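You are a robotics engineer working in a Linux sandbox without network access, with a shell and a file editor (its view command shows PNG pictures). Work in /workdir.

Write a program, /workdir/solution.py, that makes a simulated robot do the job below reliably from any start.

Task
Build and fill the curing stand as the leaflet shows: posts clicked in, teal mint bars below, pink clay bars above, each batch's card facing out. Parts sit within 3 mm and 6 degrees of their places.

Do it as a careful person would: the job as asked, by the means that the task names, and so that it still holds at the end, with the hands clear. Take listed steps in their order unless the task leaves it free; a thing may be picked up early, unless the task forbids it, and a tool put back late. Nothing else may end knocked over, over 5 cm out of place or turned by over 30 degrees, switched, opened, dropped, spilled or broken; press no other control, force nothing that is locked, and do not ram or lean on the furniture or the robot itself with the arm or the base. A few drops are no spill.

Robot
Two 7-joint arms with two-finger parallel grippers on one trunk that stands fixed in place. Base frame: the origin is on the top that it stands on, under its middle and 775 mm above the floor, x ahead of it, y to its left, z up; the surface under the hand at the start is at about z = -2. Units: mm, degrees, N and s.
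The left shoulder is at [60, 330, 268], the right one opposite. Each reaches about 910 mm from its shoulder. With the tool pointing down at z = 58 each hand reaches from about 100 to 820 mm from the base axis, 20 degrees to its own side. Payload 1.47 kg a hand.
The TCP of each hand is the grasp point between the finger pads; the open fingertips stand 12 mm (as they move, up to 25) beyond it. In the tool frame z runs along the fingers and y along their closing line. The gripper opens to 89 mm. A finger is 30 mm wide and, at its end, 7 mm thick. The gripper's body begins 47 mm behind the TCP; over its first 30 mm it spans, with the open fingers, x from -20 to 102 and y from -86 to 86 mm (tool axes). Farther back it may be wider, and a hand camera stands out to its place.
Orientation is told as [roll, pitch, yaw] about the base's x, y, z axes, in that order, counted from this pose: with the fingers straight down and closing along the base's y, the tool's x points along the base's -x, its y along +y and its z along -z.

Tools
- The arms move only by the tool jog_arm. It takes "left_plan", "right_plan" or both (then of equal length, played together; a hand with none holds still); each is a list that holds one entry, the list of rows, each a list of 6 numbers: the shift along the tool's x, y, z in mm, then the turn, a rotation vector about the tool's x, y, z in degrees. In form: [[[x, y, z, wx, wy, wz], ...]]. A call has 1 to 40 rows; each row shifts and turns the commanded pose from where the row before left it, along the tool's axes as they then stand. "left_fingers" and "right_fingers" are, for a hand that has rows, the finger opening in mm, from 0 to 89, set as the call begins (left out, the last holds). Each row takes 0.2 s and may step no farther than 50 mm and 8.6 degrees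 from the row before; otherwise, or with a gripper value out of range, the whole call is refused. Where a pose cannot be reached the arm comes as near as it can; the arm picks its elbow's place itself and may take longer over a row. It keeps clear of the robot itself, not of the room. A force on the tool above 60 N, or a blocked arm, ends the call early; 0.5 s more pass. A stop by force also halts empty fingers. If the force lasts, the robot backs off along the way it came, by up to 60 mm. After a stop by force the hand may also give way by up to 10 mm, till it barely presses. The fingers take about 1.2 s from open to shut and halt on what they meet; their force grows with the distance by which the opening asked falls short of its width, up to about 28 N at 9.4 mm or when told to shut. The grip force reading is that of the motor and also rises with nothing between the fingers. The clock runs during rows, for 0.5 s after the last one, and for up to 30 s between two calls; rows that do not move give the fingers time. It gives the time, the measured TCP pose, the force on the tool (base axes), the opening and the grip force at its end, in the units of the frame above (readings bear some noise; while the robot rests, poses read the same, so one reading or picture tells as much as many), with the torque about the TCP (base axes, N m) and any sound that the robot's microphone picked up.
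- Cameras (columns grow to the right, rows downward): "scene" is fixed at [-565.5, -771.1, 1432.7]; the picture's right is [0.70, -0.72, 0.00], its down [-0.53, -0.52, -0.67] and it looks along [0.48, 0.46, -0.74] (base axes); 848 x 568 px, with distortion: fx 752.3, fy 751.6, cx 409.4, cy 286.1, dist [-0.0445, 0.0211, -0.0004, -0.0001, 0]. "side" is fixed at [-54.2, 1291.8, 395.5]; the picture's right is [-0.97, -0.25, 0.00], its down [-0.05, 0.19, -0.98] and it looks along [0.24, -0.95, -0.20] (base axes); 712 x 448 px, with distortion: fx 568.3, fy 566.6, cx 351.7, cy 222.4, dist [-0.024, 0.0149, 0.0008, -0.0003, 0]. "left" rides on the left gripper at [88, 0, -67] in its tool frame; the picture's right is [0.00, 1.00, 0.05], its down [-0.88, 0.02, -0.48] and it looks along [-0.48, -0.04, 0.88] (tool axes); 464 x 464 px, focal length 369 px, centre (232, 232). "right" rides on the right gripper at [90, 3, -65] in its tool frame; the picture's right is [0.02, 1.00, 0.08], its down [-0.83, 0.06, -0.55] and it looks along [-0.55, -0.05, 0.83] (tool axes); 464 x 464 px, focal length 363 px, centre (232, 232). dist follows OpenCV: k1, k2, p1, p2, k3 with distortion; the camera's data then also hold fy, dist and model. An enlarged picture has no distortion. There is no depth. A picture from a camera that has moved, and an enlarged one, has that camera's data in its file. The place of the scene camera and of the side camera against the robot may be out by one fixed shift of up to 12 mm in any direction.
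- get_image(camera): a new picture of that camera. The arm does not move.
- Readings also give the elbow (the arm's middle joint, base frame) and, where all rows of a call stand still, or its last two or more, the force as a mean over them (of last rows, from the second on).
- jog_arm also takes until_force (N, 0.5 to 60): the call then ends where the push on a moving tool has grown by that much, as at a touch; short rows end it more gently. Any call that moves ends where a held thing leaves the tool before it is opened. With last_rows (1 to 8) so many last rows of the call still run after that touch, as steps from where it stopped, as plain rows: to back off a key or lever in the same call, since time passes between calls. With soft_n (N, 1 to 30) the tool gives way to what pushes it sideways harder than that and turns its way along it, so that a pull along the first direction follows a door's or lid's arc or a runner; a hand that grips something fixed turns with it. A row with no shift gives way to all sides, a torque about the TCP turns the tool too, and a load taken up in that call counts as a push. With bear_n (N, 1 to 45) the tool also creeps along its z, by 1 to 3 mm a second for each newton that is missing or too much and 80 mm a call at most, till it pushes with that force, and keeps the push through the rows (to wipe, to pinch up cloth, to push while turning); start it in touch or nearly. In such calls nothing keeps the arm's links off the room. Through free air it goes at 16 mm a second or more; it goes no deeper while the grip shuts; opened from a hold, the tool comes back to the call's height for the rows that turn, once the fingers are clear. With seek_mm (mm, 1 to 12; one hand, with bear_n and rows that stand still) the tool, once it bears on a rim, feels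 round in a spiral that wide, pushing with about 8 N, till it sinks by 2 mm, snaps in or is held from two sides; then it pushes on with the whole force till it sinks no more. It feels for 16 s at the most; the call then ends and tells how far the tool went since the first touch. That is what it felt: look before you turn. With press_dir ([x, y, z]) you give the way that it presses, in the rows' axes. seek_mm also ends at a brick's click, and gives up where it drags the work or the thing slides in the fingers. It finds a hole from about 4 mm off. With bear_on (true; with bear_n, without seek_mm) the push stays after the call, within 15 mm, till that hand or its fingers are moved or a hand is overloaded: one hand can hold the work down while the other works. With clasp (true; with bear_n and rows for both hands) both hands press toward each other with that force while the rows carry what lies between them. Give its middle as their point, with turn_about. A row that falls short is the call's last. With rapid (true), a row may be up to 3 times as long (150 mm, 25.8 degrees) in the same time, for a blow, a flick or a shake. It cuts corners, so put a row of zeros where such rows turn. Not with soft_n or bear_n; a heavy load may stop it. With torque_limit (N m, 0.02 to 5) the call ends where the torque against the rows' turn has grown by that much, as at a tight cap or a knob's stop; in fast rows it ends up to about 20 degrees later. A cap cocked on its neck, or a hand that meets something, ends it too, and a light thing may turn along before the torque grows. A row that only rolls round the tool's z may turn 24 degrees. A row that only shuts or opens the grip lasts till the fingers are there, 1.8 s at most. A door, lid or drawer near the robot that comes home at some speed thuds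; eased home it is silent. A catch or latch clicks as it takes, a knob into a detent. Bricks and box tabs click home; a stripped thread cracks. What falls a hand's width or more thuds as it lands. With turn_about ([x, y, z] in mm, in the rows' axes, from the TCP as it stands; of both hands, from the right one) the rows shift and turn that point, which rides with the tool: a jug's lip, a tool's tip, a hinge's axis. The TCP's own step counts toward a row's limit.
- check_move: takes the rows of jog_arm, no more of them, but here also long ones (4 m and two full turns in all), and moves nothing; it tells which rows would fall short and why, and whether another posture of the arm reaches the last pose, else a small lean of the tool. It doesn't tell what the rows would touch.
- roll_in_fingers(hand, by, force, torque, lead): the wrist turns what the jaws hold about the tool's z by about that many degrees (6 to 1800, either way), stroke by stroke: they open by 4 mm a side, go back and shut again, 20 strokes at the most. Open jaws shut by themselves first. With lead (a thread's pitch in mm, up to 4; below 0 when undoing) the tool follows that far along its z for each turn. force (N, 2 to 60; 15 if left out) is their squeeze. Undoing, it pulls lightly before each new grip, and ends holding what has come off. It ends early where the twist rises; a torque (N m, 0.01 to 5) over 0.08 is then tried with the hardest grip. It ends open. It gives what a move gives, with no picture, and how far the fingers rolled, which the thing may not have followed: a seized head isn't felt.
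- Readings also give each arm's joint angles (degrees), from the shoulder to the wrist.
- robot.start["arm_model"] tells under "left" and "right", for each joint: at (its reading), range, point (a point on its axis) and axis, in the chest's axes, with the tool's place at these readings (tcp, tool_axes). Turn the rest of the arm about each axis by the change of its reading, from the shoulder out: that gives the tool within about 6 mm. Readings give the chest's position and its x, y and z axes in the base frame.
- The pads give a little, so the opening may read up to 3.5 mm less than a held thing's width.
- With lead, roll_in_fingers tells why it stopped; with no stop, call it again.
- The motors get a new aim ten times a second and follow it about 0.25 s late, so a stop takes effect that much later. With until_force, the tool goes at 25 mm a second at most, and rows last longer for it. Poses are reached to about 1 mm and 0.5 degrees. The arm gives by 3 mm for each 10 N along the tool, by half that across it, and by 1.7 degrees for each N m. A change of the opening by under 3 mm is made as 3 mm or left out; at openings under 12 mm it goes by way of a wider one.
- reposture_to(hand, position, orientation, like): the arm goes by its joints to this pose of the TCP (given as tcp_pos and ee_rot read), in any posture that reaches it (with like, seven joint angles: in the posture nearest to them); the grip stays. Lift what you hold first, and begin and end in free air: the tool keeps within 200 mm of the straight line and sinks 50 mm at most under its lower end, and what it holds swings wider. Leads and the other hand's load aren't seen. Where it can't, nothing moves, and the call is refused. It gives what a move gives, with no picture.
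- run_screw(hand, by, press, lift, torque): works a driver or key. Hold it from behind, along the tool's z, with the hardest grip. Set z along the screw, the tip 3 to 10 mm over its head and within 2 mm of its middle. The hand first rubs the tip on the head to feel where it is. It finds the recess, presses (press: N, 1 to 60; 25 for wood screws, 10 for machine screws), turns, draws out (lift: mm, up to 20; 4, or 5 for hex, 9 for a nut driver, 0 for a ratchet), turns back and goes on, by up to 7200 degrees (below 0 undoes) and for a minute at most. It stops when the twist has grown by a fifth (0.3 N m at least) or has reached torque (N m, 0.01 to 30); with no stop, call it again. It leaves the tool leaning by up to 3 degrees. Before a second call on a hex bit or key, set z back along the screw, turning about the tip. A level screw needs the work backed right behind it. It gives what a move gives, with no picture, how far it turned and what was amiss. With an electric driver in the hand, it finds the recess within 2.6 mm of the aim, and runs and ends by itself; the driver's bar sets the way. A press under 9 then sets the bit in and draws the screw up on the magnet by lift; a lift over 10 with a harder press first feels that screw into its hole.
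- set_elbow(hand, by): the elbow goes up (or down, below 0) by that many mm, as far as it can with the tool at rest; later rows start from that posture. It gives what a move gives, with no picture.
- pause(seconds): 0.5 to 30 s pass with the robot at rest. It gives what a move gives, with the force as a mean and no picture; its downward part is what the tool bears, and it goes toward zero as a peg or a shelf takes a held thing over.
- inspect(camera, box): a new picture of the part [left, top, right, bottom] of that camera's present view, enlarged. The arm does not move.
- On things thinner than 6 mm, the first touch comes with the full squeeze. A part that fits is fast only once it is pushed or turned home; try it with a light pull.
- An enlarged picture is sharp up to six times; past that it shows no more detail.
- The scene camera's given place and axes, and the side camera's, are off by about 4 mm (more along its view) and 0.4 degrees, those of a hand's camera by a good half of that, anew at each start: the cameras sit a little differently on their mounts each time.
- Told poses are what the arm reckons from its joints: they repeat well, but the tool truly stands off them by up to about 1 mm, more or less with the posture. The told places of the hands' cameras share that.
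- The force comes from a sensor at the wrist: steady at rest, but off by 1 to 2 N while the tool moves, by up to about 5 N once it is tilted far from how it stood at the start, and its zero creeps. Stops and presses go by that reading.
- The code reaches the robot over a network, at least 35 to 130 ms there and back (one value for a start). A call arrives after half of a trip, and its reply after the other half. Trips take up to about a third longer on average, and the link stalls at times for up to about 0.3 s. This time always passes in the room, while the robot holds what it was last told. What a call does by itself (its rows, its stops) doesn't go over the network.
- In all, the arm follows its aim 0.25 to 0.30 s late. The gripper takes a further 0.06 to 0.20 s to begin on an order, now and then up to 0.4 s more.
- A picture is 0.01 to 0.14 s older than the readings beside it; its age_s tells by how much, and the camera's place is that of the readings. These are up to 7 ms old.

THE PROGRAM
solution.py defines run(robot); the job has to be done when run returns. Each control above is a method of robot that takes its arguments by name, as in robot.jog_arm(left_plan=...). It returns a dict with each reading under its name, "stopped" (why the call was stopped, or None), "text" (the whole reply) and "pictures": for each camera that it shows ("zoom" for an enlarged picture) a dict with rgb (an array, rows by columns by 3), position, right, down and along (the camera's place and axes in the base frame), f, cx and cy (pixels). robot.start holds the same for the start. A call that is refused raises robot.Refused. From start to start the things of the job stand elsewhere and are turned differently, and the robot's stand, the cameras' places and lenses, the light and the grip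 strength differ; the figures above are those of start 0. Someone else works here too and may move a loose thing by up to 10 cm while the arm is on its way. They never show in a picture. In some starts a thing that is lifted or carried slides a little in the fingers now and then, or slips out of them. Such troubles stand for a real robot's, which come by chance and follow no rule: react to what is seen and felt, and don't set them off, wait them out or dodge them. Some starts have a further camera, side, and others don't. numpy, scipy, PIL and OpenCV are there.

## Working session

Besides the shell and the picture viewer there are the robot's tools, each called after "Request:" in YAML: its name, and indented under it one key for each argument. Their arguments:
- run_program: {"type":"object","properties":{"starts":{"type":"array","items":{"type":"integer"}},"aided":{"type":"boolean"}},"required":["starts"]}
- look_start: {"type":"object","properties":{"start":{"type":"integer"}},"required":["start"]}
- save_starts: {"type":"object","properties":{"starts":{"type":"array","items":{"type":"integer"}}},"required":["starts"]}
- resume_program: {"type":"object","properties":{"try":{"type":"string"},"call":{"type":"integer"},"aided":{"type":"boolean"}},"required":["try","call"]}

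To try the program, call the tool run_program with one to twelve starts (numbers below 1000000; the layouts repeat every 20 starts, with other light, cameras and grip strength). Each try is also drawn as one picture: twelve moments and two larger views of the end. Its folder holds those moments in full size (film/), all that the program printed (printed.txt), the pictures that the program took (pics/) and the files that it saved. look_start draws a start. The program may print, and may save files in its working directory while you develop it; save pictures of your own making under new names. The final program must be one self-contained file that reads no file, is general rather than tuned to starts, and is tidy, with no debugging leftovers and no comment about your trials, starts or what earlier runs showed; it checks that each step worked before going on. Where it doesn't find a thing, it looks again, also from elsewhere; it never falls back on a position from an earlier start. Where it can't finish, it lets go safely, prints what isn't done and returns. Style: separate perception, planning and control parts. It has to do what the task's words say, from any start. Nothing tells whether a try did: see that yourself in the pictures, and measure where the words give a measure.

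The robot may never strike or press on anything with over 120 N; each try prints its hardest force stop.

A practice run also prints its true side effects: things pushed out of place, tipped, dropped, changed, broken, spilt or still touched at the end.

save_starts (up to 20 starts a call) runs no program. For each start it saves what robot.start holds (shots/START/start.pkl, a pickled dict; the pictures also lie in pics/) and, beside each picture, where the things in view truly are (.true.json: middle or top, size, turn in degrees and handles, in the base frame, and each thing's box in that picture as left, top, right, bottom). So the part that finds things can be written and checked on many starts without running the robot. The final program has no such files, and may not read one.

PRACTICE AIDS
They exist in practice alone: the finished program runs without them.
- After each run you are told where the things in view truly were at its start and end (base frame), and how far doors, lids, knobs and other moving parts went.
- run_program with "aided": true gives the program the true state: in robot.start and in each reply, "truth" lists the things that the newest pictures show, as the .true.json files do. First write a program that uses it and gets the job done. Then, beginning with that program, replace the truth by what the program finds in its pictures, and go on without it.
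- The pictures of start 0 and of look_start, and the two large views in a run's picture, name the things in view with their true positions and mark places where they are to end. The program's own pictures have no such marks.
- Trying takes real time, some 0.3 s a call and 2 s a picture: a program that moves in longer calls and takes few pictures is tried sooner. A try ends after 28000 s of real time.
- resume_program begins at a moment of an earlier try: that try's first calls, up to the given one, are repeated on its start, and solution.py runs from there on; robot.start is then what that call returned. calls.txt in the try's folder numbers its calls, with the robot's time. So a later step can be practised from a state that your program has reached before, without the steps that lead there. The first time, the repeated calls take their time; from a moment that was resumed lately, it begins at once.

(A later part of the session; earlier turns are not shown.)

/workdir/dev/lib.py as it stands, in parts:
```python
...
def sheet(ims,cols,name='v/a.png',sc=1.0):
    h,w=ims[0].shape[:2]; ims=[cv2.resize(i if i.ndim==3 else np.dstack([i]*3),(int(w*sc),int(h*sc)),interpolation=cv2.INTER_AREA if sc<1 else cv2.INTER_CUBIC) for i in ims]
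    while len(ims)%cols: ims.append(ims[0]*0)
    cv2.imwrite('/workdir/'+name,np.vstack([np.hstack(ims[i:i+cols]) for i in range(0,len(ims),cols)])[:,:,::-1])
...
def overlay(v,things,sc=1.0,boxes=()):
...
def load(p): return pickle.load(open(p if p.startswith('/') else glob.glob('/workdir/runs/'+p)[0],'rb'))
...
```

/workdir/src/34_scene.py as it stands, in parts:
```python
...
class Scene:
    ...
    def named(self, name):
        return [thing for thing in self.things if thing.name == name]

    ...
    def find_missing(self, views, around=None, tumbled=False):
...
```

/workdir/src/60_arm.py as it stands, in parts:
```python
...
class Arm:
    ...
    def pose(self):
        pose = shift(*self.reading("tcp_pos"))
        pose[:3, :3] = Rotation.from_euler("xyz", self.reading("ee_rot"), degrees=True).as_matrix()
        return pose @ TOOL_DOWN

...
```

```bash
cd /workdir && python3 dev/sum.py 024
```

```text
== 024_start20
TAKE mint bar right [ 363. -201. 27.] w63 slant 10 cost 4.4 call 127
 seat False [-0.2 0.2 -5.2 -0.1 -0.1 -0. ] F [0.5 0.4 1.1]
TAKE mint bar left [ 66. -215. 27.] w22 slant 20 cost 6.0 call 189
 REFUSED reposture_to 197 it found no way there; nothing moved
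 REFUSED reposture_to 197 it found no way there; nothing moved
TAKE post right [ 427. -213. 105.] w14 slant 0 cost 1.1 call 323
 !! jog_arm 336 stopped in row 4 (right hand): the held thing left the tool []
 TROUBLE 337 the post slipped out of the fingers
 searched 4 [410.5 -85.4 38.6] False missing {'post': 1}
TAKE post right [ 434. -175. 105.] w14 slant 0 cost 0.8 call 353
 TROUBLE 382 there is no way to take the post
 searched 4 [502.2 -27.9 38.6] False missing {'post': 1}
 TROUBLE 398 there is no way to take the post
Not done: 1 x post, 1 x upper shelf, 6 x clay bar, 1 x clay card.
TILTS [('upper shelf', 0), ('mint soap bar', 0), ('mint card', 0), ('clay soap bar', 0), ('clay card', 0), ('shelf post', 0)]
END t 944.9 real 893 cpu 79
== 024_start21
TAKE post right [ 489. -232. 103.] w16 slant 0 cost 0.0 call 338
 fit38 leave post 1 0.51 [-0.2 2.1 -1. 0.1 0.2 0.7]
The stand is built and filled.
TAKE clay card right [ 439. -393. -4.] w2 slant 1 cost 3.1 call 511
TILTS [('upper shelf', 0), ('mint soap bar', 0), ('mint card', 0), ('clay soap bar', 0), ('clay card', 3), ('shelf post', 0)]
END t 952.6 real 911 cpu 41
== 024_start24
TAKE mint bar left [442. -45. 25.] w61 slant 0 cost 2.3 call 180
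 TROUBLE 184 there is no room for that grip on the mint bar
TAKE post left [469. 383. 101.] w14 slant 0 cost 0.3 call 265
 seat True [-0.9 3. -3.5 1. 0.2 -1.7] F [ 1.3 -1.3 8.6]
TAKE clay bar left [547. 432. 26.] w22 slant 0 cost 0.3 call 388
 !! jog_arm 396 stopped in row 8 (left hand): the held thing left the tool []
 TROUBLE 397 the clay bar slipped out of the fingers
The stand is built and filled.
TAKE clay card left [ 380. -226. 2.] w2 slant 4 cost 4.5 call 522
TILTS [('upper shelf', 0), ('mint soap bar', 0), ('mint card', 0), ('clay soap bar', 0), ('clay card', 1), ('shelf post', 0)]
END t 943.3 real 918 cpu 38
== 024_start25
TAKE clay bar left [193. 386. 25.] w23 slant 20 cost 15.1 call 473
 fit74 put clay bar 1 0.73 [-0.3 -0.7 0.3 0.2 -0.1 0.1] err [-2.4 0.1 2.3] tilt 0
 seat False [-3.6 -0.2 -8.5 -0.2 0.2 -0.1] F [-0.6 -0.7 -0.1]
 fit75 put clay bar 1 0.77 [ 0.2 -0.2 -0.5 -1.3 -0.1 0.1] err [3.1 0.3 1.7] tilt 0
TAKE clay card left [ 406. -192. 5.] w2 slant 1 cost 4.1 call 503
 fit79 leave clay card 1 0.82 [ 0.2 0.3 0.1 2.6 0. -0.5] err [-0.7 0. -0.3] tilt 4
The stand is built and filled.
TILTS [('upper shelf', 0), ('mint soap bar', 0), ('mint card', 2), ('clay soap bar', 0), ('clay card', 4), ('shelf post', 0)]
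END t 912.8 real 894 cpu 40
== 024_start28
TAKE post right [ 505. -305. 93.] w17 slant 0 cost 1.1 call 282
 fit36 approach post 1 0.36 [ 4.6 -1.7 0.3 1.2 2.9 -6. ]
 TROUBLE 292 there is no room for that grip on the post
TAKE post right [ 506. -304. 92.] w17 slant 0 cost 1.0 call 292
 TROUBLE 300 there is no room for that grip on the post
The stand is built and filled.
TAKE clay card right [ 460. -392. -6.] w2 slant 3 cost 3.3 call 501
TILTS [('upper shelf', 0), ('mint soap bar', 0), ('mint card', 0), ('clay soap bar', 180), ('clay card', 1), ('shelf post', 0)]
END t 929.8 real 920 cpu 43
== 024_start29
TAKE mint bar right [417. -14. 22.] w26 slant 0 cost 0.5 call 93
 fit3 approach mint bar 1 0.77 [ 0.3 -0.1 -0.2 -0. -0.1 0.1] err [-0.1 2.3 -0.4] tilt 0
TAKE mint bar right [ 154. -457. 22.] w73 slant 30 cost 7.4 call 168
 REFUSED reposture_to 176 it found no way there; nothing moved
TAKE upper shelf left [ 201. -149. -7.] w25 slant 0 cost 3.3 call 365
 fit55 put upper shelf 1 0.76 [ 1.9 0.1 -0.3 0.2 -13.1 0. ] err [-0.1 0.3 1. ] tilt 12
 fit56 leave upper shelf 1 0.75 [-1.9 0.8 -3.6 0.1 12.9 -0.2] err [ 0.3 -0.1 0.4] tilt 0
The stand is built and filled.
TAKE clay card right [ 563. -556. -1.] w2 slant 1 cost 3.5 call 488
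TILTS [('upper shelf', 0), ('mint soap bar', 0), ('mint card', 0), ('clay soap bar', 0), ('clay card', 0), ('shelf post', 0)]
END t 927.1 real 904 cpu 41
== 024_start33
TAKE mint bar right [ 540. -358. 27.] w68 slant 0 cost 0.5 call 141
 fit14 leave mint bar 1 0.85 [ 1.2 -1.5 -0.6 -0. -0. 0.1] err [-0. -2.3 -1.4] tilt 0
TAKE mint card left [200. 271. -1.] w2 slant 20 cost 16.5 call 192
 REFUSED reposture_to 204 it found no way there; nothing moved
TAKE post left [339. 70. 122.] w16 slant 0 cost 0.0 call 282
 fit34 leave post 1 0.52 [ 3.7 0.5 0.3 -0. -0.1 -15.1]
TAKE post left [333. 67. 122.] w16 slant 0 cost 0.1 call 299
 fit37 leave post 1 0.54 [ -0.1 -1.6 0.9 0. -0.1 -10.4]
The stand is built and filled.
TAKE clay card right [ 728. -291. -0.] w2 slant 1 cost 4.7 call 529
TILTS [('upper shelf', 0), ('mint soap bar', 0), ('mint card', 0), ('clay soap bar', 0), ('clay card', 2), ('shelf post', 0)]
END t 946.8 real 952 cpu 44
```

```bash
cd /workdir && show(){ sed -n "/call $2 /,/call $3 /p" runs/$1/printed.txt | sed 's/  */ /g' | cut -c1-170; }; show 024_start33 264 330 | head -50; grep -n TAKE runs/024_start33/printed.txt | sed -n '8,14p'| sed 's/  */ /g'; show 024_start29 365 400 | head -12; ls runs/024_start20/*.pkl | grep '/s0\|/s1' | head -5; python3 - <<'EOF'
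exec(open('/workdir/dev/lib.py').read())
p=sorted(glob.glob('/workdir/runs/024_start20/s0*.pkl')+glob.glob('/workdir/runs/024_start20/s1*.pkl'))[2]
sc,views,around=load(p); sc.find_missing(views,around,True)
print(p,[ (t.position,t.pose[:3,2]) for t in sc.named('post')])
sheet([overlay(v,sc.named('post')) for v in views[:4]],4)
EOF
```

```text
69:TAKE post left [340. 196. 109.] w16 slant 0 cost 0.3 call 236 t 380.2 real 407
83:TAKE post left [297. 227. 110.] w16 slant 0 cost 1.2 call 266 t 426.6 real 446
91:TAKE post left [339. 70. 122.] w16 slant 0 cost 0.0 call 282 t 455.0 real 470
101:TAKE post left [333. 67. 122.] w16 slant 0 cost 0.1 call 299 t 482.3 real 494
112:TAKE post right [ 663. -149. 111.] w16 slant 0 cost 1.8 call 325 t 520.3 real 524
126:TAKE post right [ 709. -198. 111.] w16 slant 0 cost 1.7 call 358 t 574.3 real 570
152:TAKE upper shelf right [ 382. -199. -4.] w23 slant 0 cost 1.3 call 403 t 640.8 real 626
TAKE upper shelf left [ 201. -149. -7.] w25 slant 0 cost 3.3 call 365 t 619.0 real 586
 fit54 approach upper shelf 1 0.90 [-0.4 -0.5 0.5 0. -0. -0. ] err [-0.2 0.2 0.2] tilt 0
 close upper shelf 0.85 needed 0.78 
 fit55 put upper shelf 1 0.76 [ 1.9 0.1 -0.3 0.2 -13.1 0. ] err [-0.1 0.3 1. ] tilt 12
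 touch put_down_here rest [ -0.9 0.4 152.9] F [ 0.4 -0.5 -1.7] w 25.1
 fit56 leave upper shelf 1 0.75 [-1.9 0.8 -3.6 0.1 12.9 -0.2] err [ 0.3 -0.1 0.4] tilt 0
TAKE clay bar right [ 455. -418. 22.] w73 slant 0 cost 0.9 call 385 t 660.7 real 624
 fit57 approach clay bar 1 0.90 [ 0.2 -0.9 0.5 0. -0. -0.6] err [ 0.3 -0.3 0.7] tilt 0
 fit58 approach clay bar 1 0.91 [-0.8 -0.1 0.2 0. -0.1 -0.1] err [ 0.3 -0.7 0.6] tilt 0
 close clay bar 0.84 needed 0.79 
 fit59 put clay bar 1 0.77 [ 0. 0. 0.4 -0. 1.5 -0. ] err [0.5 0.3 1.7] tilt 0
 rack [-0.4 0.1 0.2 -0. 0. 0.2] 0.61
runs/024_start20/s050.pkl
runs/024_start20/s063.pkl
runs/024_start20/s073.pkl
runs/024_start20/s083.pkl
runs/024_start20/s093.pkl
/workdir/runs/024_start20/s073.pkl [(array([423.61, 183.42, 115.31]), array([-0., -0.,  1.])), (array([356.09, -83.85, 115.22]), array([-0., -0.,  1.])), (array([409.79, -85.58, 115.94]), array([-0., -0.,  1.])), (array([502.33, -28.08,   6.8 ]), array([0.17, 0.99, 0.01]))]
```

View /workdir/v/a.png

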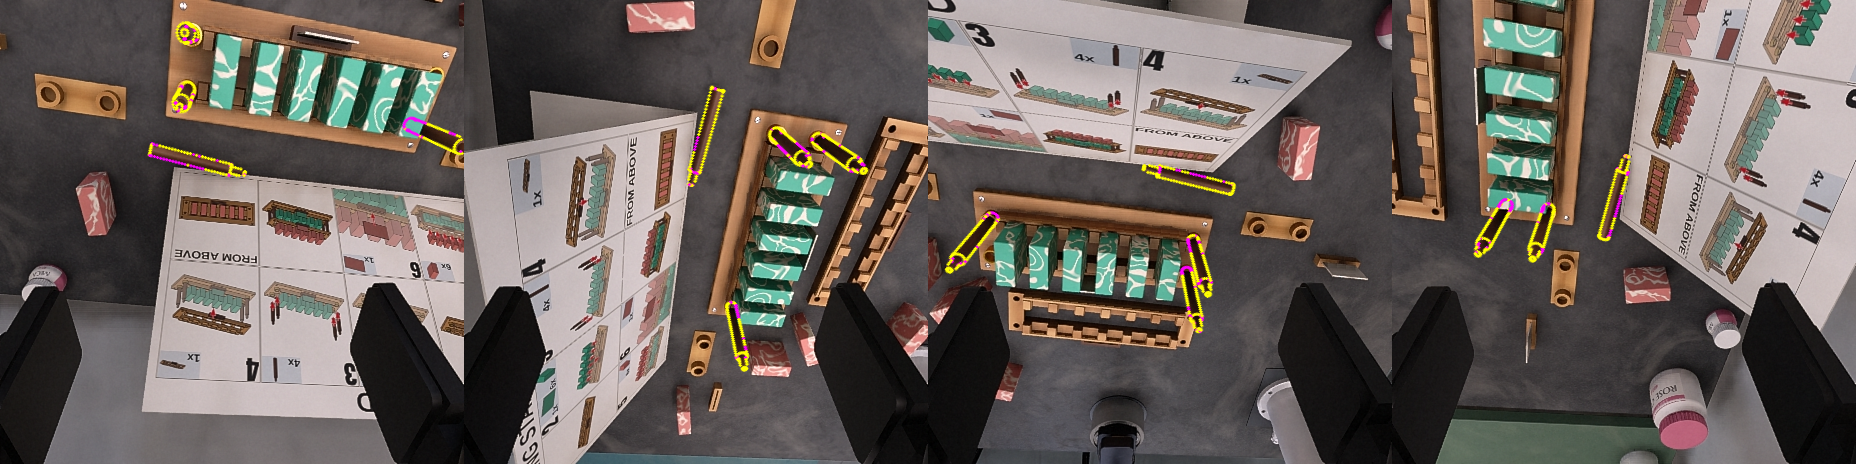

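```bash
cd /workdir && ls && wc -l src/*.py && cat mk.sh && cat src/70_job.py
```

```text
dev
mk.sh
pics
runs
shots
solution.py
src
src_bak2
start0
t_truth.py
v
    18 src/00_head.py
   124 src/10_geometry.py
    50 src/20_robot_model.py
    85 src/21_chain.py
   299 src/22_parts.py
   139 src/30_view.py
    58 src/31_colours.py
   193 src/32_fit.py
   206 src/33_search.py
   131 src/34_scene.py
    31 src/40_seats.py
   168 src/50_space.py
   224 src/52_transfer.py
   187 src/60_arm.py
   164 src/62_pilot.py
   101 src/64_fitting.py
   257 src/70_job.py
  2435 total
#!/bin/sh
# mk.sh [tail [state.pkl [experiment.py]]]
cd /workdir; cat src/*.py ${1:+dev/$1} > solution.py
[ -n "$2" ] && [ "$2" != "-" ] && python3 -c "
import zlib,base64
print('RESUME =',base64.b64encode(zlib.compress(open('$2','rb').read())))" >> solution.py
[ -n "$3" ] && cat dev/$3 >> solution.py
python3 -c "import solution"
# ======================================================================================
# Control: the job
# ======================================================================================

STEPS = ("mint bar", "mint card", "post", "upper shelf", "clay bar", "clay card")
CHECKED_STEPS = ("post", "clay card")
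ARM_ERROR = np.array([0.8, 0.8, 0.1, 0.02, 0.02, 0.15])


class Transfer:
    """Takes one thing with one arm and sets it down."""

    def __init__(self, pilot, picking):
        self.pilot, self.scene, self.planner = pilot, pilot.scene, pilot.planner
        self.arm = pilot.rig.arm(picking.hand)
        self.picking, self.thing, self.width = picking, picking.thing, picking.width
        self.held = inverse(picking.reach.tool) @ self.thing.pose
        self.opening = min(self.width + 2 * handling(self.thing).taking, FULL_OPENING)

    def carry_out(self, needed):
        """If the thing does not go into a seat, it is set on a free spot, or back where it was."""
        arm, thing = self.arm, self.thing
        try:
            self.take(needed)
            former = Seat(thing.name, thing.pose, depth=self.picking.seats[0].depth)
            for seats in (self.picking.seats, *self.planner.free_seats(thing), [former]):
                pose = self.put(seats)
                if pose is not None:
                    break
            self.leave(self.put_down_here() if pose is None else pose)
        except Slip:
            self.scene.last_seen = origin(arm.pose)
            arm.slide(raised(arm.aim, 40), stride=10)
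            raise Trouble(f"the {thing.name} slipped out of the fingers") from None

    def take(self, needed):
        """Grips the thing and lifts it. Its edges must have the needed support in the pictures."""
        arm, thing = self.arm, self.thing
        self.pilot.park(self.pilot.rig.other(arm))
        views = self.side_views()
        self.pilot.travel(arm, self.picking.reach.posture)
        arm.set_fingers(self.opening)
        tool, rating = self.approach(views, needed)
        if not self.is_between_fingers(tool, rating - 0.12):
            arm.slide(backed_off(tool, HOVER), stride=15)
            tool, _ = self.approach([], max(needed, rating - 0.15))
        if not arm.is_at(tool, 3.5) or not self.grip():
            arm.set_fingers(self.opening)
            arm.slide(backed_off(tool, HOVER), stride=15)
            arm.shunned.append(self.picking.reach.posture)
            self.scene.lose(thing)
            raise Trouble(f"the fingers did not get hold of the {thing.name}")
        self.scene.take(thing)
        self.hold(inverse(nudge(step_between(tool, arm.pose) * [1, 0, 1, 0, 1, 0])) @ self.held)
        arm.back_off(HOVER, gently=20)

    def side_views(self):
        """A card is looked at from the side as well, since the hand that grips it sees it edge on."""
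        thing, facing = self.thing, heading(self.thing.pose[:3, 1])
        angles = [(facing + turned, 35) for turned in (0, 180, 40, -40, 140, -140)]
        looking = isinstance(thing.shape, Card) and self.pilot.face(self.arm, thing.middle, 270, angles)
        return [self.arm.view()] if looking else []

    def approach(self, views, needed):
        """Looks at the thing and its neighbours and lowers the open fingers. Gives the grip and the edges' support."""
        thing, scene, views = self.thing, self.scene, views + [self.arm.view()]
        for other in [other for other in scene.things if np.linalg.norm(other.position - thing.position) < 110]:
            if other not in scene.seated:
                scene.confirm(other, views, needed if other is thing else 0.35)
        if thing not in scene.things:
            raise Trouble(f"the {thing.name} is not where it was")
        tool = thing.pose @ inverse(self.held)
        if not np.isfinite(self.planner.tightness([tool], self.opening, scene.obstacles(thing), 0.0)[0]):
            raise Trouble(f"there is no room for that grip on the {thing.name}")
        self.arm.slide(tool, stride=5, until_force=6)
        return tool, support(thing, views, scene.screens(thing))

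    def is_between_fingers(self, tool, needed):
        return self.arm.is_at(tool, 3.5) and staying(self.thing, [self.arm.view()], self.scene.screens(self.thing)) > needed

    def grip(self):
        self.arm.set_fingers(0)
        return max(self.width - 5, 0.6) < self.arm.opening < self.width + 3

    def hold(self, held):
        self.held = held
        self.arm.load, self.arm.least_opening = self.thing.at(held).boxes, max(self.width - 6, 0.6)

    def check_hold(self, view):
        """Sees how the thing sits in the fingers, and tells whether that is about as before."""
        pads = view.tool @ shift(z=fingertip_depth(self.width) - 10)
        held = inverse(view.tool) @ fit_in_hand(self.thing.at(view.tool @ self.held), view, self.scene.screens(), pads).pose
        change = step_between(self.held, held)
        self.hold(held)
        return abs(change).max() < 6

    def put(self, seats):
        """Brings the thing into one of the seats and gives its pose there, or None if it does not go in."""
        arm, thing = self.arm, self.thing
        for _ in range(4):
            placing = self.planner.placing(arm.hand, thing, self.held, self.width, seats)
            if placing is None:
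                break
            seat, goal = placing.seat, placing.goal
            elsewhere = [other for other in seats if np.linalg.norm(origin(other.pose) - origin(seat.pose)) > 1]
            if not self.carry(placing.reach):
                seats = elsewhere or seats
                continue
            view = arm.view()
            if self.check_hold(view):
                if seat.rack:
                    screens = self.scene.screens(seat.rack) + thing.at(view.tool @ self.held).screens
                    seen = fit(seat.rack, [view], ARM_ERROR, shift(*origin(goal)), (2.5, 1.5), screens)
                    goal = seen.pose @ inverse(seat.rack.pose) @ goal
                seating = SEATING[type(thing.shape)] if seat.depth else set_down
                if seating(arm, thing, self.held, goal @ inverse(self.held), seat.depth):
                    return placing.goal
                seats = seats if seat.depth else elsewhere
            arm.back_off(HOVER - height_over(arm, placing.reach.tool), gently=20)
        return None

    def carry(self, reach):
        """Brings the thing over its place and tells whether that worked."""
        over = backed_off(reach.tool, LOOK)
        with suppress(Trouble):
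            self.pilot.travel(self.arm, reach.posture)
            self.arm.slide(over, stride=14, rest=1)
        return self.arm.is_at(over, 4.0)

    def put_down_here(self):
        """Lowers the thing onto whatever is under it and gives its pose there."""
        arm = self.arm
        arm.slide(raised(arm.aim, self.scene.floor - origin(arm.pose)[2]), stride=5, until_force=4)
        return arm.pose @ self.held

    def leave(self, pose):
        arm, thing = self.arm, self.thing
        arm.load, thing.pose = [], pose
        arm.set_fingers(self.width + 2 * handling(thing).leaving)
        self.scene.things.append(thing)
        arm.back_off(HOVER, gently=28)
        self.scene.confirm(thing, [arm.view()])


class Job:
    """Works through the leaflet's steps."""
    MOST_TROUBLES = 12

    def __init__(self, robot):
        self.rig = Rig(robot)
        self.pilot = Pilot(self.rig)
        self.lookout = Lookout(self.pilot)
        self.scene, self.busy_hand = None, HANDS[1]

    def left_to_do(self):
        seated = [thing.name for thing in self.scene.seated] if self.scene else []
        return {name: PARTS[name][2] - seated.count(name) for name in STEPS if seated.count(name) < PARTS[name][2]}

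    def work(self):
        self.scene = self.lookout.get_to_know()
        troubles, fewest = 0, np.inf
        while self.left_to_do() and troubles < self.MOST_TROUBLES:
            try:
                self.step(troubles)
            except Trouble as trouble:
                print(f"Looking again: {trouble}.")
            left = sum(self.left_to_do().values())
            troubles, fewest = (0, left) if left < fewest else (troubles + 1, fewest)

    def step(self, troubles):
        """Moves one thing. After troubles, the choices vary and a poorer sight of a thing will do."""
        scene, name = self.scene, next(iter(self.left_to_do()))
        if scene.missing() and (scene.missing() != self.lookout.not_found or troubles):
            self.lookout.find_missing()
        self.tick_off(name)
        loose, seats = self.open_work(name)
        if name == next(iter(self.left_to_do()), None):
            if not loose:
                raise Trouble(f"a {name} is nowhere to be seen")
            picking = self.pilot.planner.next_transfer(loose, seats, self.busy_hand, whim=max(troubles - 1, 0))
            if not picking:
                scene.lose(loose[0])
                raise Trouble(f"there is no way to take the {name}")
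            self.busy_hand, self.rig.clicked = picking.hand, False
            Transfer(self.pilot, picking).carry_out(needed=max(0.6 - 0.08 * troubles, 0.3))
            self.tick_off(name)
        if name in CHECKED_STEPS and name not in self.left_to_do():
            self.lookout.look_around(scene.base.position)

    def open_work(self, name):
        """The loose parts of that name, and their empty seats."""
        scene = self.scene
        seats = [seat for seat in seats_for(name, scene)
                 if not any(thing.name == name and seat.misfit(thing) < 3 for thing in scene.seated)]
        return [thing for thing in scene.named(name) if thing not in scene.seated], seats

    def tick_off(self, name):
        """Notes the parts that are seen in their seats; a post must also have clicked, and a card stand upright."""
        for thing, seat in itertools.product(*self.open_work(name)):
            for _ in range(3 if isinstance(thing.shape, Card) else 0):
                if thing in self.scene.things and seat.misfit(thing) < 2.5 and angle_between(thing.pose[:3, 2], EZ) > 3.5:
                    self.straighten(thing, seat)
            if thing in self.scene.things and seat.misfit(thing) < 1:
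                if isinstance(thing.shape, Post):
                    self.press_home(thing)
                self.scene.seated.append(thing)

    def touch(self, thing, point, yaws):
        """Sets shut fingertips on a point of a thing. Gives the arm and the pose in which it should have touched."""
        plan = self.pilot.planner.pressing(thing, point, yaws, self.busy_hand)
        if plan is None:
            raise Trouble(f"there is no way to press on the {thing.name}")
        self.busy_hand, reach = plan
        arm = self.rig.arm(self.busy_hand)
        self.pilot.park(self.rig.other(arm))
        self.pilot.travel(arm, reach.posture)
        arm.set_fingers(0)
        arm.slide(raised(reach.tool, 12), stride=12, rest=1)
        arm.slide(raised(reach.tool, -10), stride=1.5, until_force=3)
        return arm, reach.tool

    def press_home(self, post):
        """Presses on the post's pin until it clicks or goes no deeper."""
        rig = self.rig
        if not rig.clicked:
            yaws = heading(-rig.arm(self.busy_hand).pose[:3, 0]) + np.array(sorted(range(-150, 181, 30), key=abs))
            arm, tool = self.touch(post, apply(post.pose, Post.PIN_LENGTH * post.shape.scale * EZ), yaws)
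            press(arm, 47, lambda: rig.clicked or height_over(arm, tool) < -8)
            height = height_over(arm, tool)
            arm.slide(raised(tool, LOOK))
            if not rig.clicked and not -8 < height < 3:
                self.scene.lose(post)
                raise Trouble("the post did not click in")
        rig.clicked = False

    def straighten(self, card, seat):
        """Draws the upper edge of a card that leans in its slot over its foot."""
        across, top = seat.pose[:3, 1], apply(card.pose, Card.HEIGHT * card.shape.scale * EZ)
        arm, _ = self.touch(card, top - 9 * across, heading(across) + np.array([0, 180]))
        way = across * np.clip((card.position - top) @ across, -5.5, 5.5)
        arm.jog(arm.rows_through([raised(arm.aim, -1), shift(*way - EZ) @ arm.aim, shift(*way + 3 * EZ) @ arm.aim], 1))
        arm.back_off(HOVER, gently=7)
        card.pose = seat.pose
        self.scene.confirm(card, [arm.view()])


def run(robot):
    job = Job(robot)
    try:
        job.work()
    except Trouble as trouble:
        print(f"Stopping: {trouble}.")
    for arm in job.rig.arms if job.pilot.planner else []:
        with suppress(Trouble):
            job.pilot.park(arm)
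    left = ", ".join(f"{count} x {name}" for name, count in job.left_to_do().items())
    print(f"Not done: {left}." if left else "The stand is built and filled.")
```

```bash
cd /workdir && cat src/00_head.py src/10_geometry.py src/22_parts.py
```

```text
"""Builds and fills the soap curing stand with two arms.

The leaflet's order is kept: mint bars and mint card, posts, upper shelf, clay bars, clay card.
The file has five parts: geometry, part models, perception, planning and control.
Lengths are in mm, angles in degrees, and a pose is a 4 x 4 matrix in the base frame.
"""
import itertools
from contextlib import contextmanager, suppress
from dataclasses import dataclass, field
from functools import cached_property

import cv2
import numpy as np
from scipy import ndimage
from scipy.optimize import least_squares
from scipy.sparse import csgraph
from scipy.spatial.transform import Rotation

# ======================================================================================
# Geometry
# ======================================================================================

HANDS = ("left", "right")
EX, EY, EZ = np.eye(3)
TOOL_DOWN = np.diag([-1.0, 1.0, -1.0, 1.0])
CORNER_SIGNS = np.array(list(itertools.product((-1.0, 1.0), repeat=3)))


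def unit(vectors):
    vectors = np.asarray(vectors, float)
    return vectors / np.maximum(np.linalg.norm(vectors, axis=-1, keepdims=True), 1e-9)


def wrap(angle, period=360.0):
    return (angle + period / 2) % period - period / 2


def heading(vector):
    return float(np.degrees(np.arctan2(vector[1], vector[0])))


def shift(x=0.0, y=0.0, z=0.0):
    pose = np.eye(4)
    pose[:3, 3] = x, y, z
    return pose


def turn(x=0.0, y=0.0, z=0.0):
    """The pose that turns by a rotation vector."""
    pose = np.eye(4)
    pose[:3, :3] = cv2.Rodrigues(np.radians(np.array([x, y, z], float)))[0]
    return pose


def nudge(step):
    """The pose for three shifts and a rotation vector."""
    return shift(*step[:3]) @ turn(*step[3:6])


def inverse(pose):
    result = np.eye(4)
    result[:3, :3] = pose[:3, :3].T
    result[:3, 3] = -pose[:3, :3].T @ pose[:3, 3]
    return result


def step_between(start, end):
    """The six numbers for which start @ nudge(step) is end."""
    relative = inverse(start) @ end
    return np.r_[relative[:3, 3], Rotation.from_matrix(relative[:3, :3]).as_rotvec(degrees=True)]


def blend(start, end, share):
    return start @ nudge(share * step_between(start, end))


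def apply(pose, points):
    return np.asarray(points, float) @ pose[:3, :3].T + pose[:3, 3]


def origin(pose):
    return pose[:3, 3]


def level_pose(position, yaw):
    return shift(*position) @ turn(z=yaw)


def levelled(pose):
    return level_pose(origin(pose), heading(pose[:3, 0]))


def tool_pose(position, yaw, pitch=0.0):
    """Fingers down; a positive pitch brings the hand's camera to look more steeply down."""
    return level_pose(position, yaw) @ turn(y=pitch) @ TOOL_DOWN


def raised(pose, height):
    return shift(z=height) @ pose


def angle_between(a, b):
    return float(np.degrees(np.arccos(np.clip(unit(a) @ unit(b), -1.0, 1.0))))


@dataclass(eq=False)
class Box:
    """A cuboid around the origin of its pose."""
    pose: np.ndarray
    size: np.ndarray

    @classmethod
    def spanning(cls, frame, low, high):
        low, high = np.array(low, float), np.array(high, float)
        return cls(frame @ shift(*(low + high) / 2), abs(high - low))

    def corners(self):
        return apply(self.pose, CORNER_SIGNS * self.size / 2)

    def distance(self, points):
        """Signed distance of points from the surface."""
        beyond = abs((points - origin(self.pose)) @ self.pose[:3, :3]) - self.size / 2
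        return np.linalg.norm(np.maximum(beyond, 0), axis=-1) + np.minimum(beyond.max(-1), 0)

    def surface(self, spacing):
        """Points that cover the faces."""
        axes = [np.linspace(-1, 1, max(2, int(np.ceil(side / spacing)) + 1)) for side in self.size]
        grid = np.stack(np.meshgrid(*axes, indexing="ij"), -1).reshape(-1, 3)
        return apply(self.pose, grid[abs(grid).max(1) == 1] * self.size / 2)

    def grown(self, margin):
        return Box(self.pose, self.size + 2 * margin)

    def moved(self, pose):
        return Box(pose @ self.pose, self.size)


def stack_boxes(boxes):
    return (np.array([box.pose for box in boxes]).reshape(-1, 4, 4),
            np.array([box.size / 2 for box in boxes]).reshape(-1, 3))


@dataclass
class Edges:
    """Points on edges. On an outline, outward leads away from the part; elsewhere it is zero."""
    points: np.ndarray
    tangents: np.ndarray
    outward: np.ndarray

    @classmethod
    def join(cls, pieces):
        return cls(*(np.concatenate(column) for column in zip(*(vars(piece).values() for piece in pieces))))

    @classmethod
    def line(cls, start, end, outward=(0, 0, 0), spacing=4.0):
        count = max(2, round(np.linalg.norm(end - start) / spacing))
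        points = start + (end - start) * (np.arange(count)[:, None] + 0.8) / (count + 0.6)
        return cls(points, np.tile(unit(end - start), (count, 1)), np.tile(outward, (count, 1)))

    @classmethod
    def circle(cls, centre, radius, count=20):
        angles = np.arange(count) * 2 * np.pi / count
        spokes = np.c_[np.cos(angles), np.sin(angles), np.zeros(count)]
        return cls(centre + radius * spokes, np.cross(EZ, spokes), 0 * spokes)

    @classmethod
    def top_of(cls, box, spacing=4.0):
        corners = box.corners()[[1, 3, 7, 5]]
        return cls.join([cls.line(corners[i - 1], corners[i], spacing=spacing) for i in range(4)])

    @classmethod
    def of_box(cls, box, eye, rounding=0.0, spacing=4.0, creases=True):
        """The edges that an eye sees of a cuboid with rounded edges."""
        eye, half, pieces = apply(inverse(box.pose), eye), box.size / 2 - rounding, []
        for along, first, second in ((EX, EY, EZ), (EY, EZ, EX), (EZ, EX, EY)):
            for a, b in itertools.product((first, -first), (second, -second)):
                middle = (a + b) * half
                faces_seen = sum((eye - middle) @ face > rounding for face in (a, b))
                outward = unit(np.cross(along, eye - middle)) * (faces_seen == 1)
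                outward *= np.sign(outward @ (a + b))
                if faces_seen == 1 or (faces_seen == 2 and creases):
                    middle = middle + rounding * (outward if faces_seen == 1 else unit(a + b))
                    ends = apply(box.pose, [middle - along * half, middle + along * half])
                    pieces.append(cls.line(*ends, box.pose[:3, :3] @ outward, spacing))
        return cls.join(pieces)


def lattice(xs, ys, zs):
    return np.array(list(itertools.product(xs, ys, zs)), float)


@dataclass
class Pinch:
    """A way to hold a part: where the fingertips meet it and along which line they close.

    The part is so wide there, and it reaches so far below that point.
    """
    point: np.ndarray
    axis: np.ndarray
    width: float
    cost: float
    below: float = np.inf


class Shape:
    """A part as it is drawn, stretched by the scale that is measured on the stand."""
    SOLIDS = []
    PERCH, HEADROOM = 0.0, 90.0
    RESTING = np.array([8.0, 8.0, 0.7, 0.1, 0.1, 10.0])
    SYMMETRIES = LOOKALIKES = [np.eye(4)]
    FREE_STANCES = []

    def __init__(self, scale):
        self.scale = scale
        self.boxes = [self.box(*corners) for corners in self.SOLIDS]

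    def box(self, low, high):
        return Box.spanning(np.eye(4), low * self.scale, high * self.scale)

    def circle(self, centre, radius, count=20):
        return Edges.circle(centre * self.scale, radius * self.scale[0], count)

    @cached_property
    def probes(self):
        """Points just inside and just outside of the part."""
        inside = np.concatenate([box.grown(-3.0).surface(22) for box in self.boxes])
        outside = np.concatenate([box.grown(4.0).surface(30) for box in self.boxes])
        return inside, outside[np.min([box.distance(outside) for box in self.boxes], 0) > 3.9]

    def underside(self, pose):
        return min(apply(pose, box.corners())[:, 2].min() for box in self.boxes)


class Bar(Shape):
    """A soap bar on its long edge, with x across its thickness."""
    HEIGHT = 55.0
    SOLIDS = [((-12.5, -35, -HEIGHT / 2), (12.5, 35, HEIGHT / 2))]
    SYMMETRIES = [np.eye(4), turn(x=180), turn(y=180), turn(z=180)]
    STANCES = [(stance, range(0, 180, 9)) for stance in (np.eye(4), turn(y=90), turn(x=90))]
    FREE_STANCES = [(stance, range(0, 180, 30)) for stance in (np.eye(4), turn(x=90), turn(y=90))]

    def edges(self, eye):
        return Edges.of_box(self.boxes[0], eye, rounding=2.0)

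    def pinches(self, up):
        size = self.boxes[0].size
        for axis, width in zip(np.eye(3), size):
            aside = unit(np.cross(up, axis))
            farthest, half_height = max(abs(aside) @ size / 2 - 15, 9), abs(up) @ size / 2
            for along, rise in itertools.product((0, farthest, -farthest), (0, half_height - 15)):
                yield Pinch(along * aside + rise * up, axis, width, abs(along) / 12 + rise / 12, half_height + rise)


class Post(Shape):
    """A round post, from its shoulder down, with the pin above."""
    RADIUS, LENGTH, PIN_RADIUS, PIN_LENGTH = 8.0, 100.0, 4.8, 19.0
    SOLIDS = [((-7.2, -7.2, -LENGTH), (7.2, 7.2, 0)), ((-4.3, -4.3, 0), (4.3, 4.3, PIN_LENGTH))]
    SYMMETRIES = [turn(z=angle) for angle in range(0, 360, 30)]
    CUP = np.array([(-20, -20, 0), (20, 20, 16)])
    PERCH, HEADROOM = 4.0, 160.0
    STANCES = [(np.eye(4), [0])] + [(turn(y=lean), range(0, 360, step)) for lean, step in ((9, 30), (20, 12), (90, 6))]
    FREE_STANCES = [(np.eye(4), [0]), (turn(y=90), range(0, 360, 90))]

    def edges(self, eye):
        across = unit(np.cross(eye, EZ))
        pieces = [self.circle((0, 0, 0), self.RADIUS), self.circle((0, 0, self.PIN_LENGTH), 2.8, 10),
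                  self.circle((0, 0, 1.2 - self.LENGTH), self.RADIUS)]
        for side in (across, -across):
            for radius, low, high in ((self.RADIUS, -self.LENGTH, 0), (self.PIN_RADIUS, 0, 15.7)):
                ends = (radius * side + np.outer([low, high], EZ)) * self.scale
                pieces.append(Edges.line(*ends, side))
        return Edges.join(pieces)

    def pinches(self, up):
        first, across, radius = unit(np.cross(EZ, up + 1e-6 * EX)), up * [1, 1, 0], self.RADIUS * self.scale[0]
        lean = max(np.linalg.norm(across), 0.1)
        for angle, down in itertools.product(range(0, 180, 15), (27, 45, 63)):
            yield Pinch(-down * EZ - (radius - 2.5) * across, apply(turn(z=angle), first), 2 * radius,
                        down / 18 - 1.5, radius / lean - radius + 2.5)

    @cached_property
    def screens(self):
        return [Box(box.pose, box.size * [0.85, 0.85, 1]) for box in self.boxes]

    @cached_property
    def probes(self):
        heights = np.arange(-80, 0, 15)
        around = np.r_[lattice((-13, 13), [0], heights), lattice([0], (-13, 13), heights), lattice((-9, 9), (-9, 9), [14, 27])]
        return lattice([0], [0], np.arange(-82, 15, 8)) * self.scale, around * self.scale


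class Card(Shape):
    """A card above the middle of its lower edge, printed on the side toward -y."""
    WIDTH, HEIGHT = 60.0, 42.0
    SOLIDS = [((-WIDTH / 2, -1.05, 0), (WIDTH / 2, 1.05, HEIGHT))]
    RESTING = np.array([1.0, 0.5, 0.7, 4.0, 0.3, 0.4])

    def edges(self, eye):
        edges = Edges.of_box(self.boxes[0], eye, spacing=3.0)
        return Edges(edges.points, edges.tangents, 0 * edges.outward)

    def pinches(self, up):
        for bite, cost in ((13, 0.0), (9, 1.5)):
            yield Pinch((self.HEIGHT * self.scale[2] - bite) * EZ, EY, self.boxes[0].size[1], cost)


class WaitingCard(Card):
    """A card in the block that it waits in."""
    SOLIDS = Card.SOLIDS + [((-36, -8, -4), (36, 8, 10))]
    RESTING = np.array([8.0, 8.0, 0.7, 3.0, 0.1, 10.0])
    STANCES = [(np.eye(4), range(0, 180, 3))]

    def edges(self, eye):
        return Edges.join([super().edges(eye), Edges.top_of(self.boxes[1])])

    @cached_property
    def probes(self):
        along = np.arange(-26, 27, 4)
        beside = np.r_[lattice(along[::2], (-8, 8), [self.HEIGHT]), lattice((-42, -37, 37, 42), [0], [self.HEIGHT])]
        return lattice(along, [0], [self.HEIGHT]) * self.scale, beside * self.scale


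class Rack(Shape):
    """Two rails with six pockets, and a card holder at the front, toward -y."""
    POCKET_FLOOR, POCKET_DEPTH = 12.0, 9.0
    SLOT_FLOOR, SLOT_MOUTH, SLOT_LINE, SLOT_LENGTH = 4.0, 14.0, -50.0, 61.6
    POCKETS = np.arange(-110.0, 111.0, 44.0)
    CORNERS = lattice((-150, 150), (30, -30), [0])
    SOLIDS = [((-138, 18, 0), (138, 42, 21)), ((-138, -42, 0), (138, -18, 21)), ((-36, -58, 0), (36, -42, 14))]

    @cached_property
    def dividers(self):
        return [self.box((max(x - 6.7, -136.1), side * 18, 12), (min(x + 6.7, 136.1), side * 35.8, 21.15))
                for x in np.arange(-132, 133, 44) for side in (1, -1)]

    @cached_property
    def fences(self):
        return [self.box((-138, side * 37.2, 12), (138, side * 40.5, 20.2)) for side in (1, -1)]

    @cached_property
    def rails(self):
        return [self.box((-138, side * 18, 0), (138, side * 42, 12)) for side in (1, -1)]

    @cached_property
    def slot(self):
        return self.box((-self.SLOT_LENGTH / 2, self.SLOT_LINE - 1.8, self.SLOT_FLOOR),
                        (self.SLOT_LENGTH / 2, self.SLOT_LINE + 1.8, self.SLOT_MOUTH))

    @cached_property
    def screens(self):
        return self.dividers + self.fences + self.rails + self.boxes[2:]

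    @cached_property
    def marks(self):
        return Edges.join([Edges.top_of(box, 6.0) for box in self.dividers] + [Edges.top_of(self.boxes[2])]
                          + [Edges.top_of(self.slot, 2.5)])


class Shelf(Rack):
    """The upper shelf, above the middle of its underside."""
    SOLIDS = Rack.SOLIDS + [((side * 138, -42, 0), (side * 163, 42, 12)) for side in (1, -1)]
    HEADROOM = 30.0
    LOOKALIKES = [np.eye(4), turn(z=180)]
    STANCES = [(np.eye(4), range(0, 180, 3))]

    def edges(self, eye):
        holes = [self.circle(corner + 12 * EZ, 5.5, 16) for corner in self.CORNERS]
        frame = [Edges.of_box(box, eye, spacing=9.0) for box in self.rails + self.boxes[3:]]
        return Edges.join([self.marks] + holes + frame)

    def pinches(self, up):
        for middle, width, cost in ((30, 24, 0.0), (-38, 40, 1.5)):
            yield Pinch(np.array([0, middle * self.scale[1], 4.0]), EY, width * self.scale[1], cost)

    @cached_property
    def probes(self):
        inside = np.r_[lattice(np.linspace(-132, 132, 9), (-35, -25, 25, 35), [10]), lattice((-150, 150), (-12, 12), [10])]
        outside = np.r_[lattice((-125, -90, -55, 55, 90, 125), (-52, -7, 7, 52), [10]), lattice((-172, 172), (-25, 0, 25), [10])]
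        return inside * self.scale, outside * self.scale


class Base(Rack):
    """The lower rack, above the middle of the board that is screwed to the table."""
    THICKNESS, SOCKET_DEPTH = 14.0, 14.0
    SOLIDS = Rack.SOLIDS + [((-175, -68, -THICKNESS), (175, 68, 0))]

    def edges(self, eye):
        rings = [self.circle(corner + self.SOCKET_DEPTH * EZ, radius, 24) for corner in self.CORNERS for radius in (11.8, 9.7)]
        screws = [self.circle(spot, 3.6, 12) for spot in lattice((-163, 163), (-57, 57), [0.7])]
        board = Edges.of_box(self.boxes[3], eye, rounding=2.5, spacing=7.0, creases=False)
        return Edges.join([self.marks, board] + rings + screws)

    @cached_property
    def probes(self):
        outside = np.r_[lattice(np.arange(-160, 161, 40), (-75, 75), [-7]), lattice((-182, 182), np.arange(-60, 61, 20), [-7])]
        return lattice(np.linspace(-169, 169, 6), (-63, 0, 63), [-2]) * self.scale, outside * self.scale


class Fingertips:
    """The edges of the fingers that their own camera sees, in the tool frame."""
    LINES = [((-11, 0, -1.5), (11, 0, -1.5), 1.5), ((-14.3, 0, -4), (-14.3, 0, -28), 2.0),
             ((14.4, 2.8, -0.6), (14.4, 5.3, -0.6), 0.3), ((9, 12.6, -9), (9, 12.6, -28), 4.0)]
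    boxes = []

    def __init__(self, opening):
        self.corner = np.array([0, opening / 2, fingertip_depth(opening)])

    def edges(self, eye):
        return Edges.join([Edges.line((self.corner + start) * side, (self.corner + end) * side, spacing=spacing)
                           for start, end, spacing in self.LINES for side in ((1, 1, 1), (1, -1, 1))])


@dataclass(eq=False)
class Thing:
    """A part at its place. Its colour is one of those that Colours knows."""
    name: str
    shape: Shape
    colour: str
    pose: np.ndarray = None

    @property
    def boxes(self):
        return [box.moved(self.pose) for box in self.shape.boxes]

    @property
    def screens(self):
        """The cuboids that hide what lies behind the thing."""
        return [box.moved(self.pose) for box in getattr(self.shape, "screens", self.shape.boxes)]

    @property
    def position(self):
        return origin(self.pose)

    @property
    def middle(self):
        return origin(self.boxes[0].pose)

    def at(self, pose):
        return Thing(self.name, self.shape, self.colour, pose)
```

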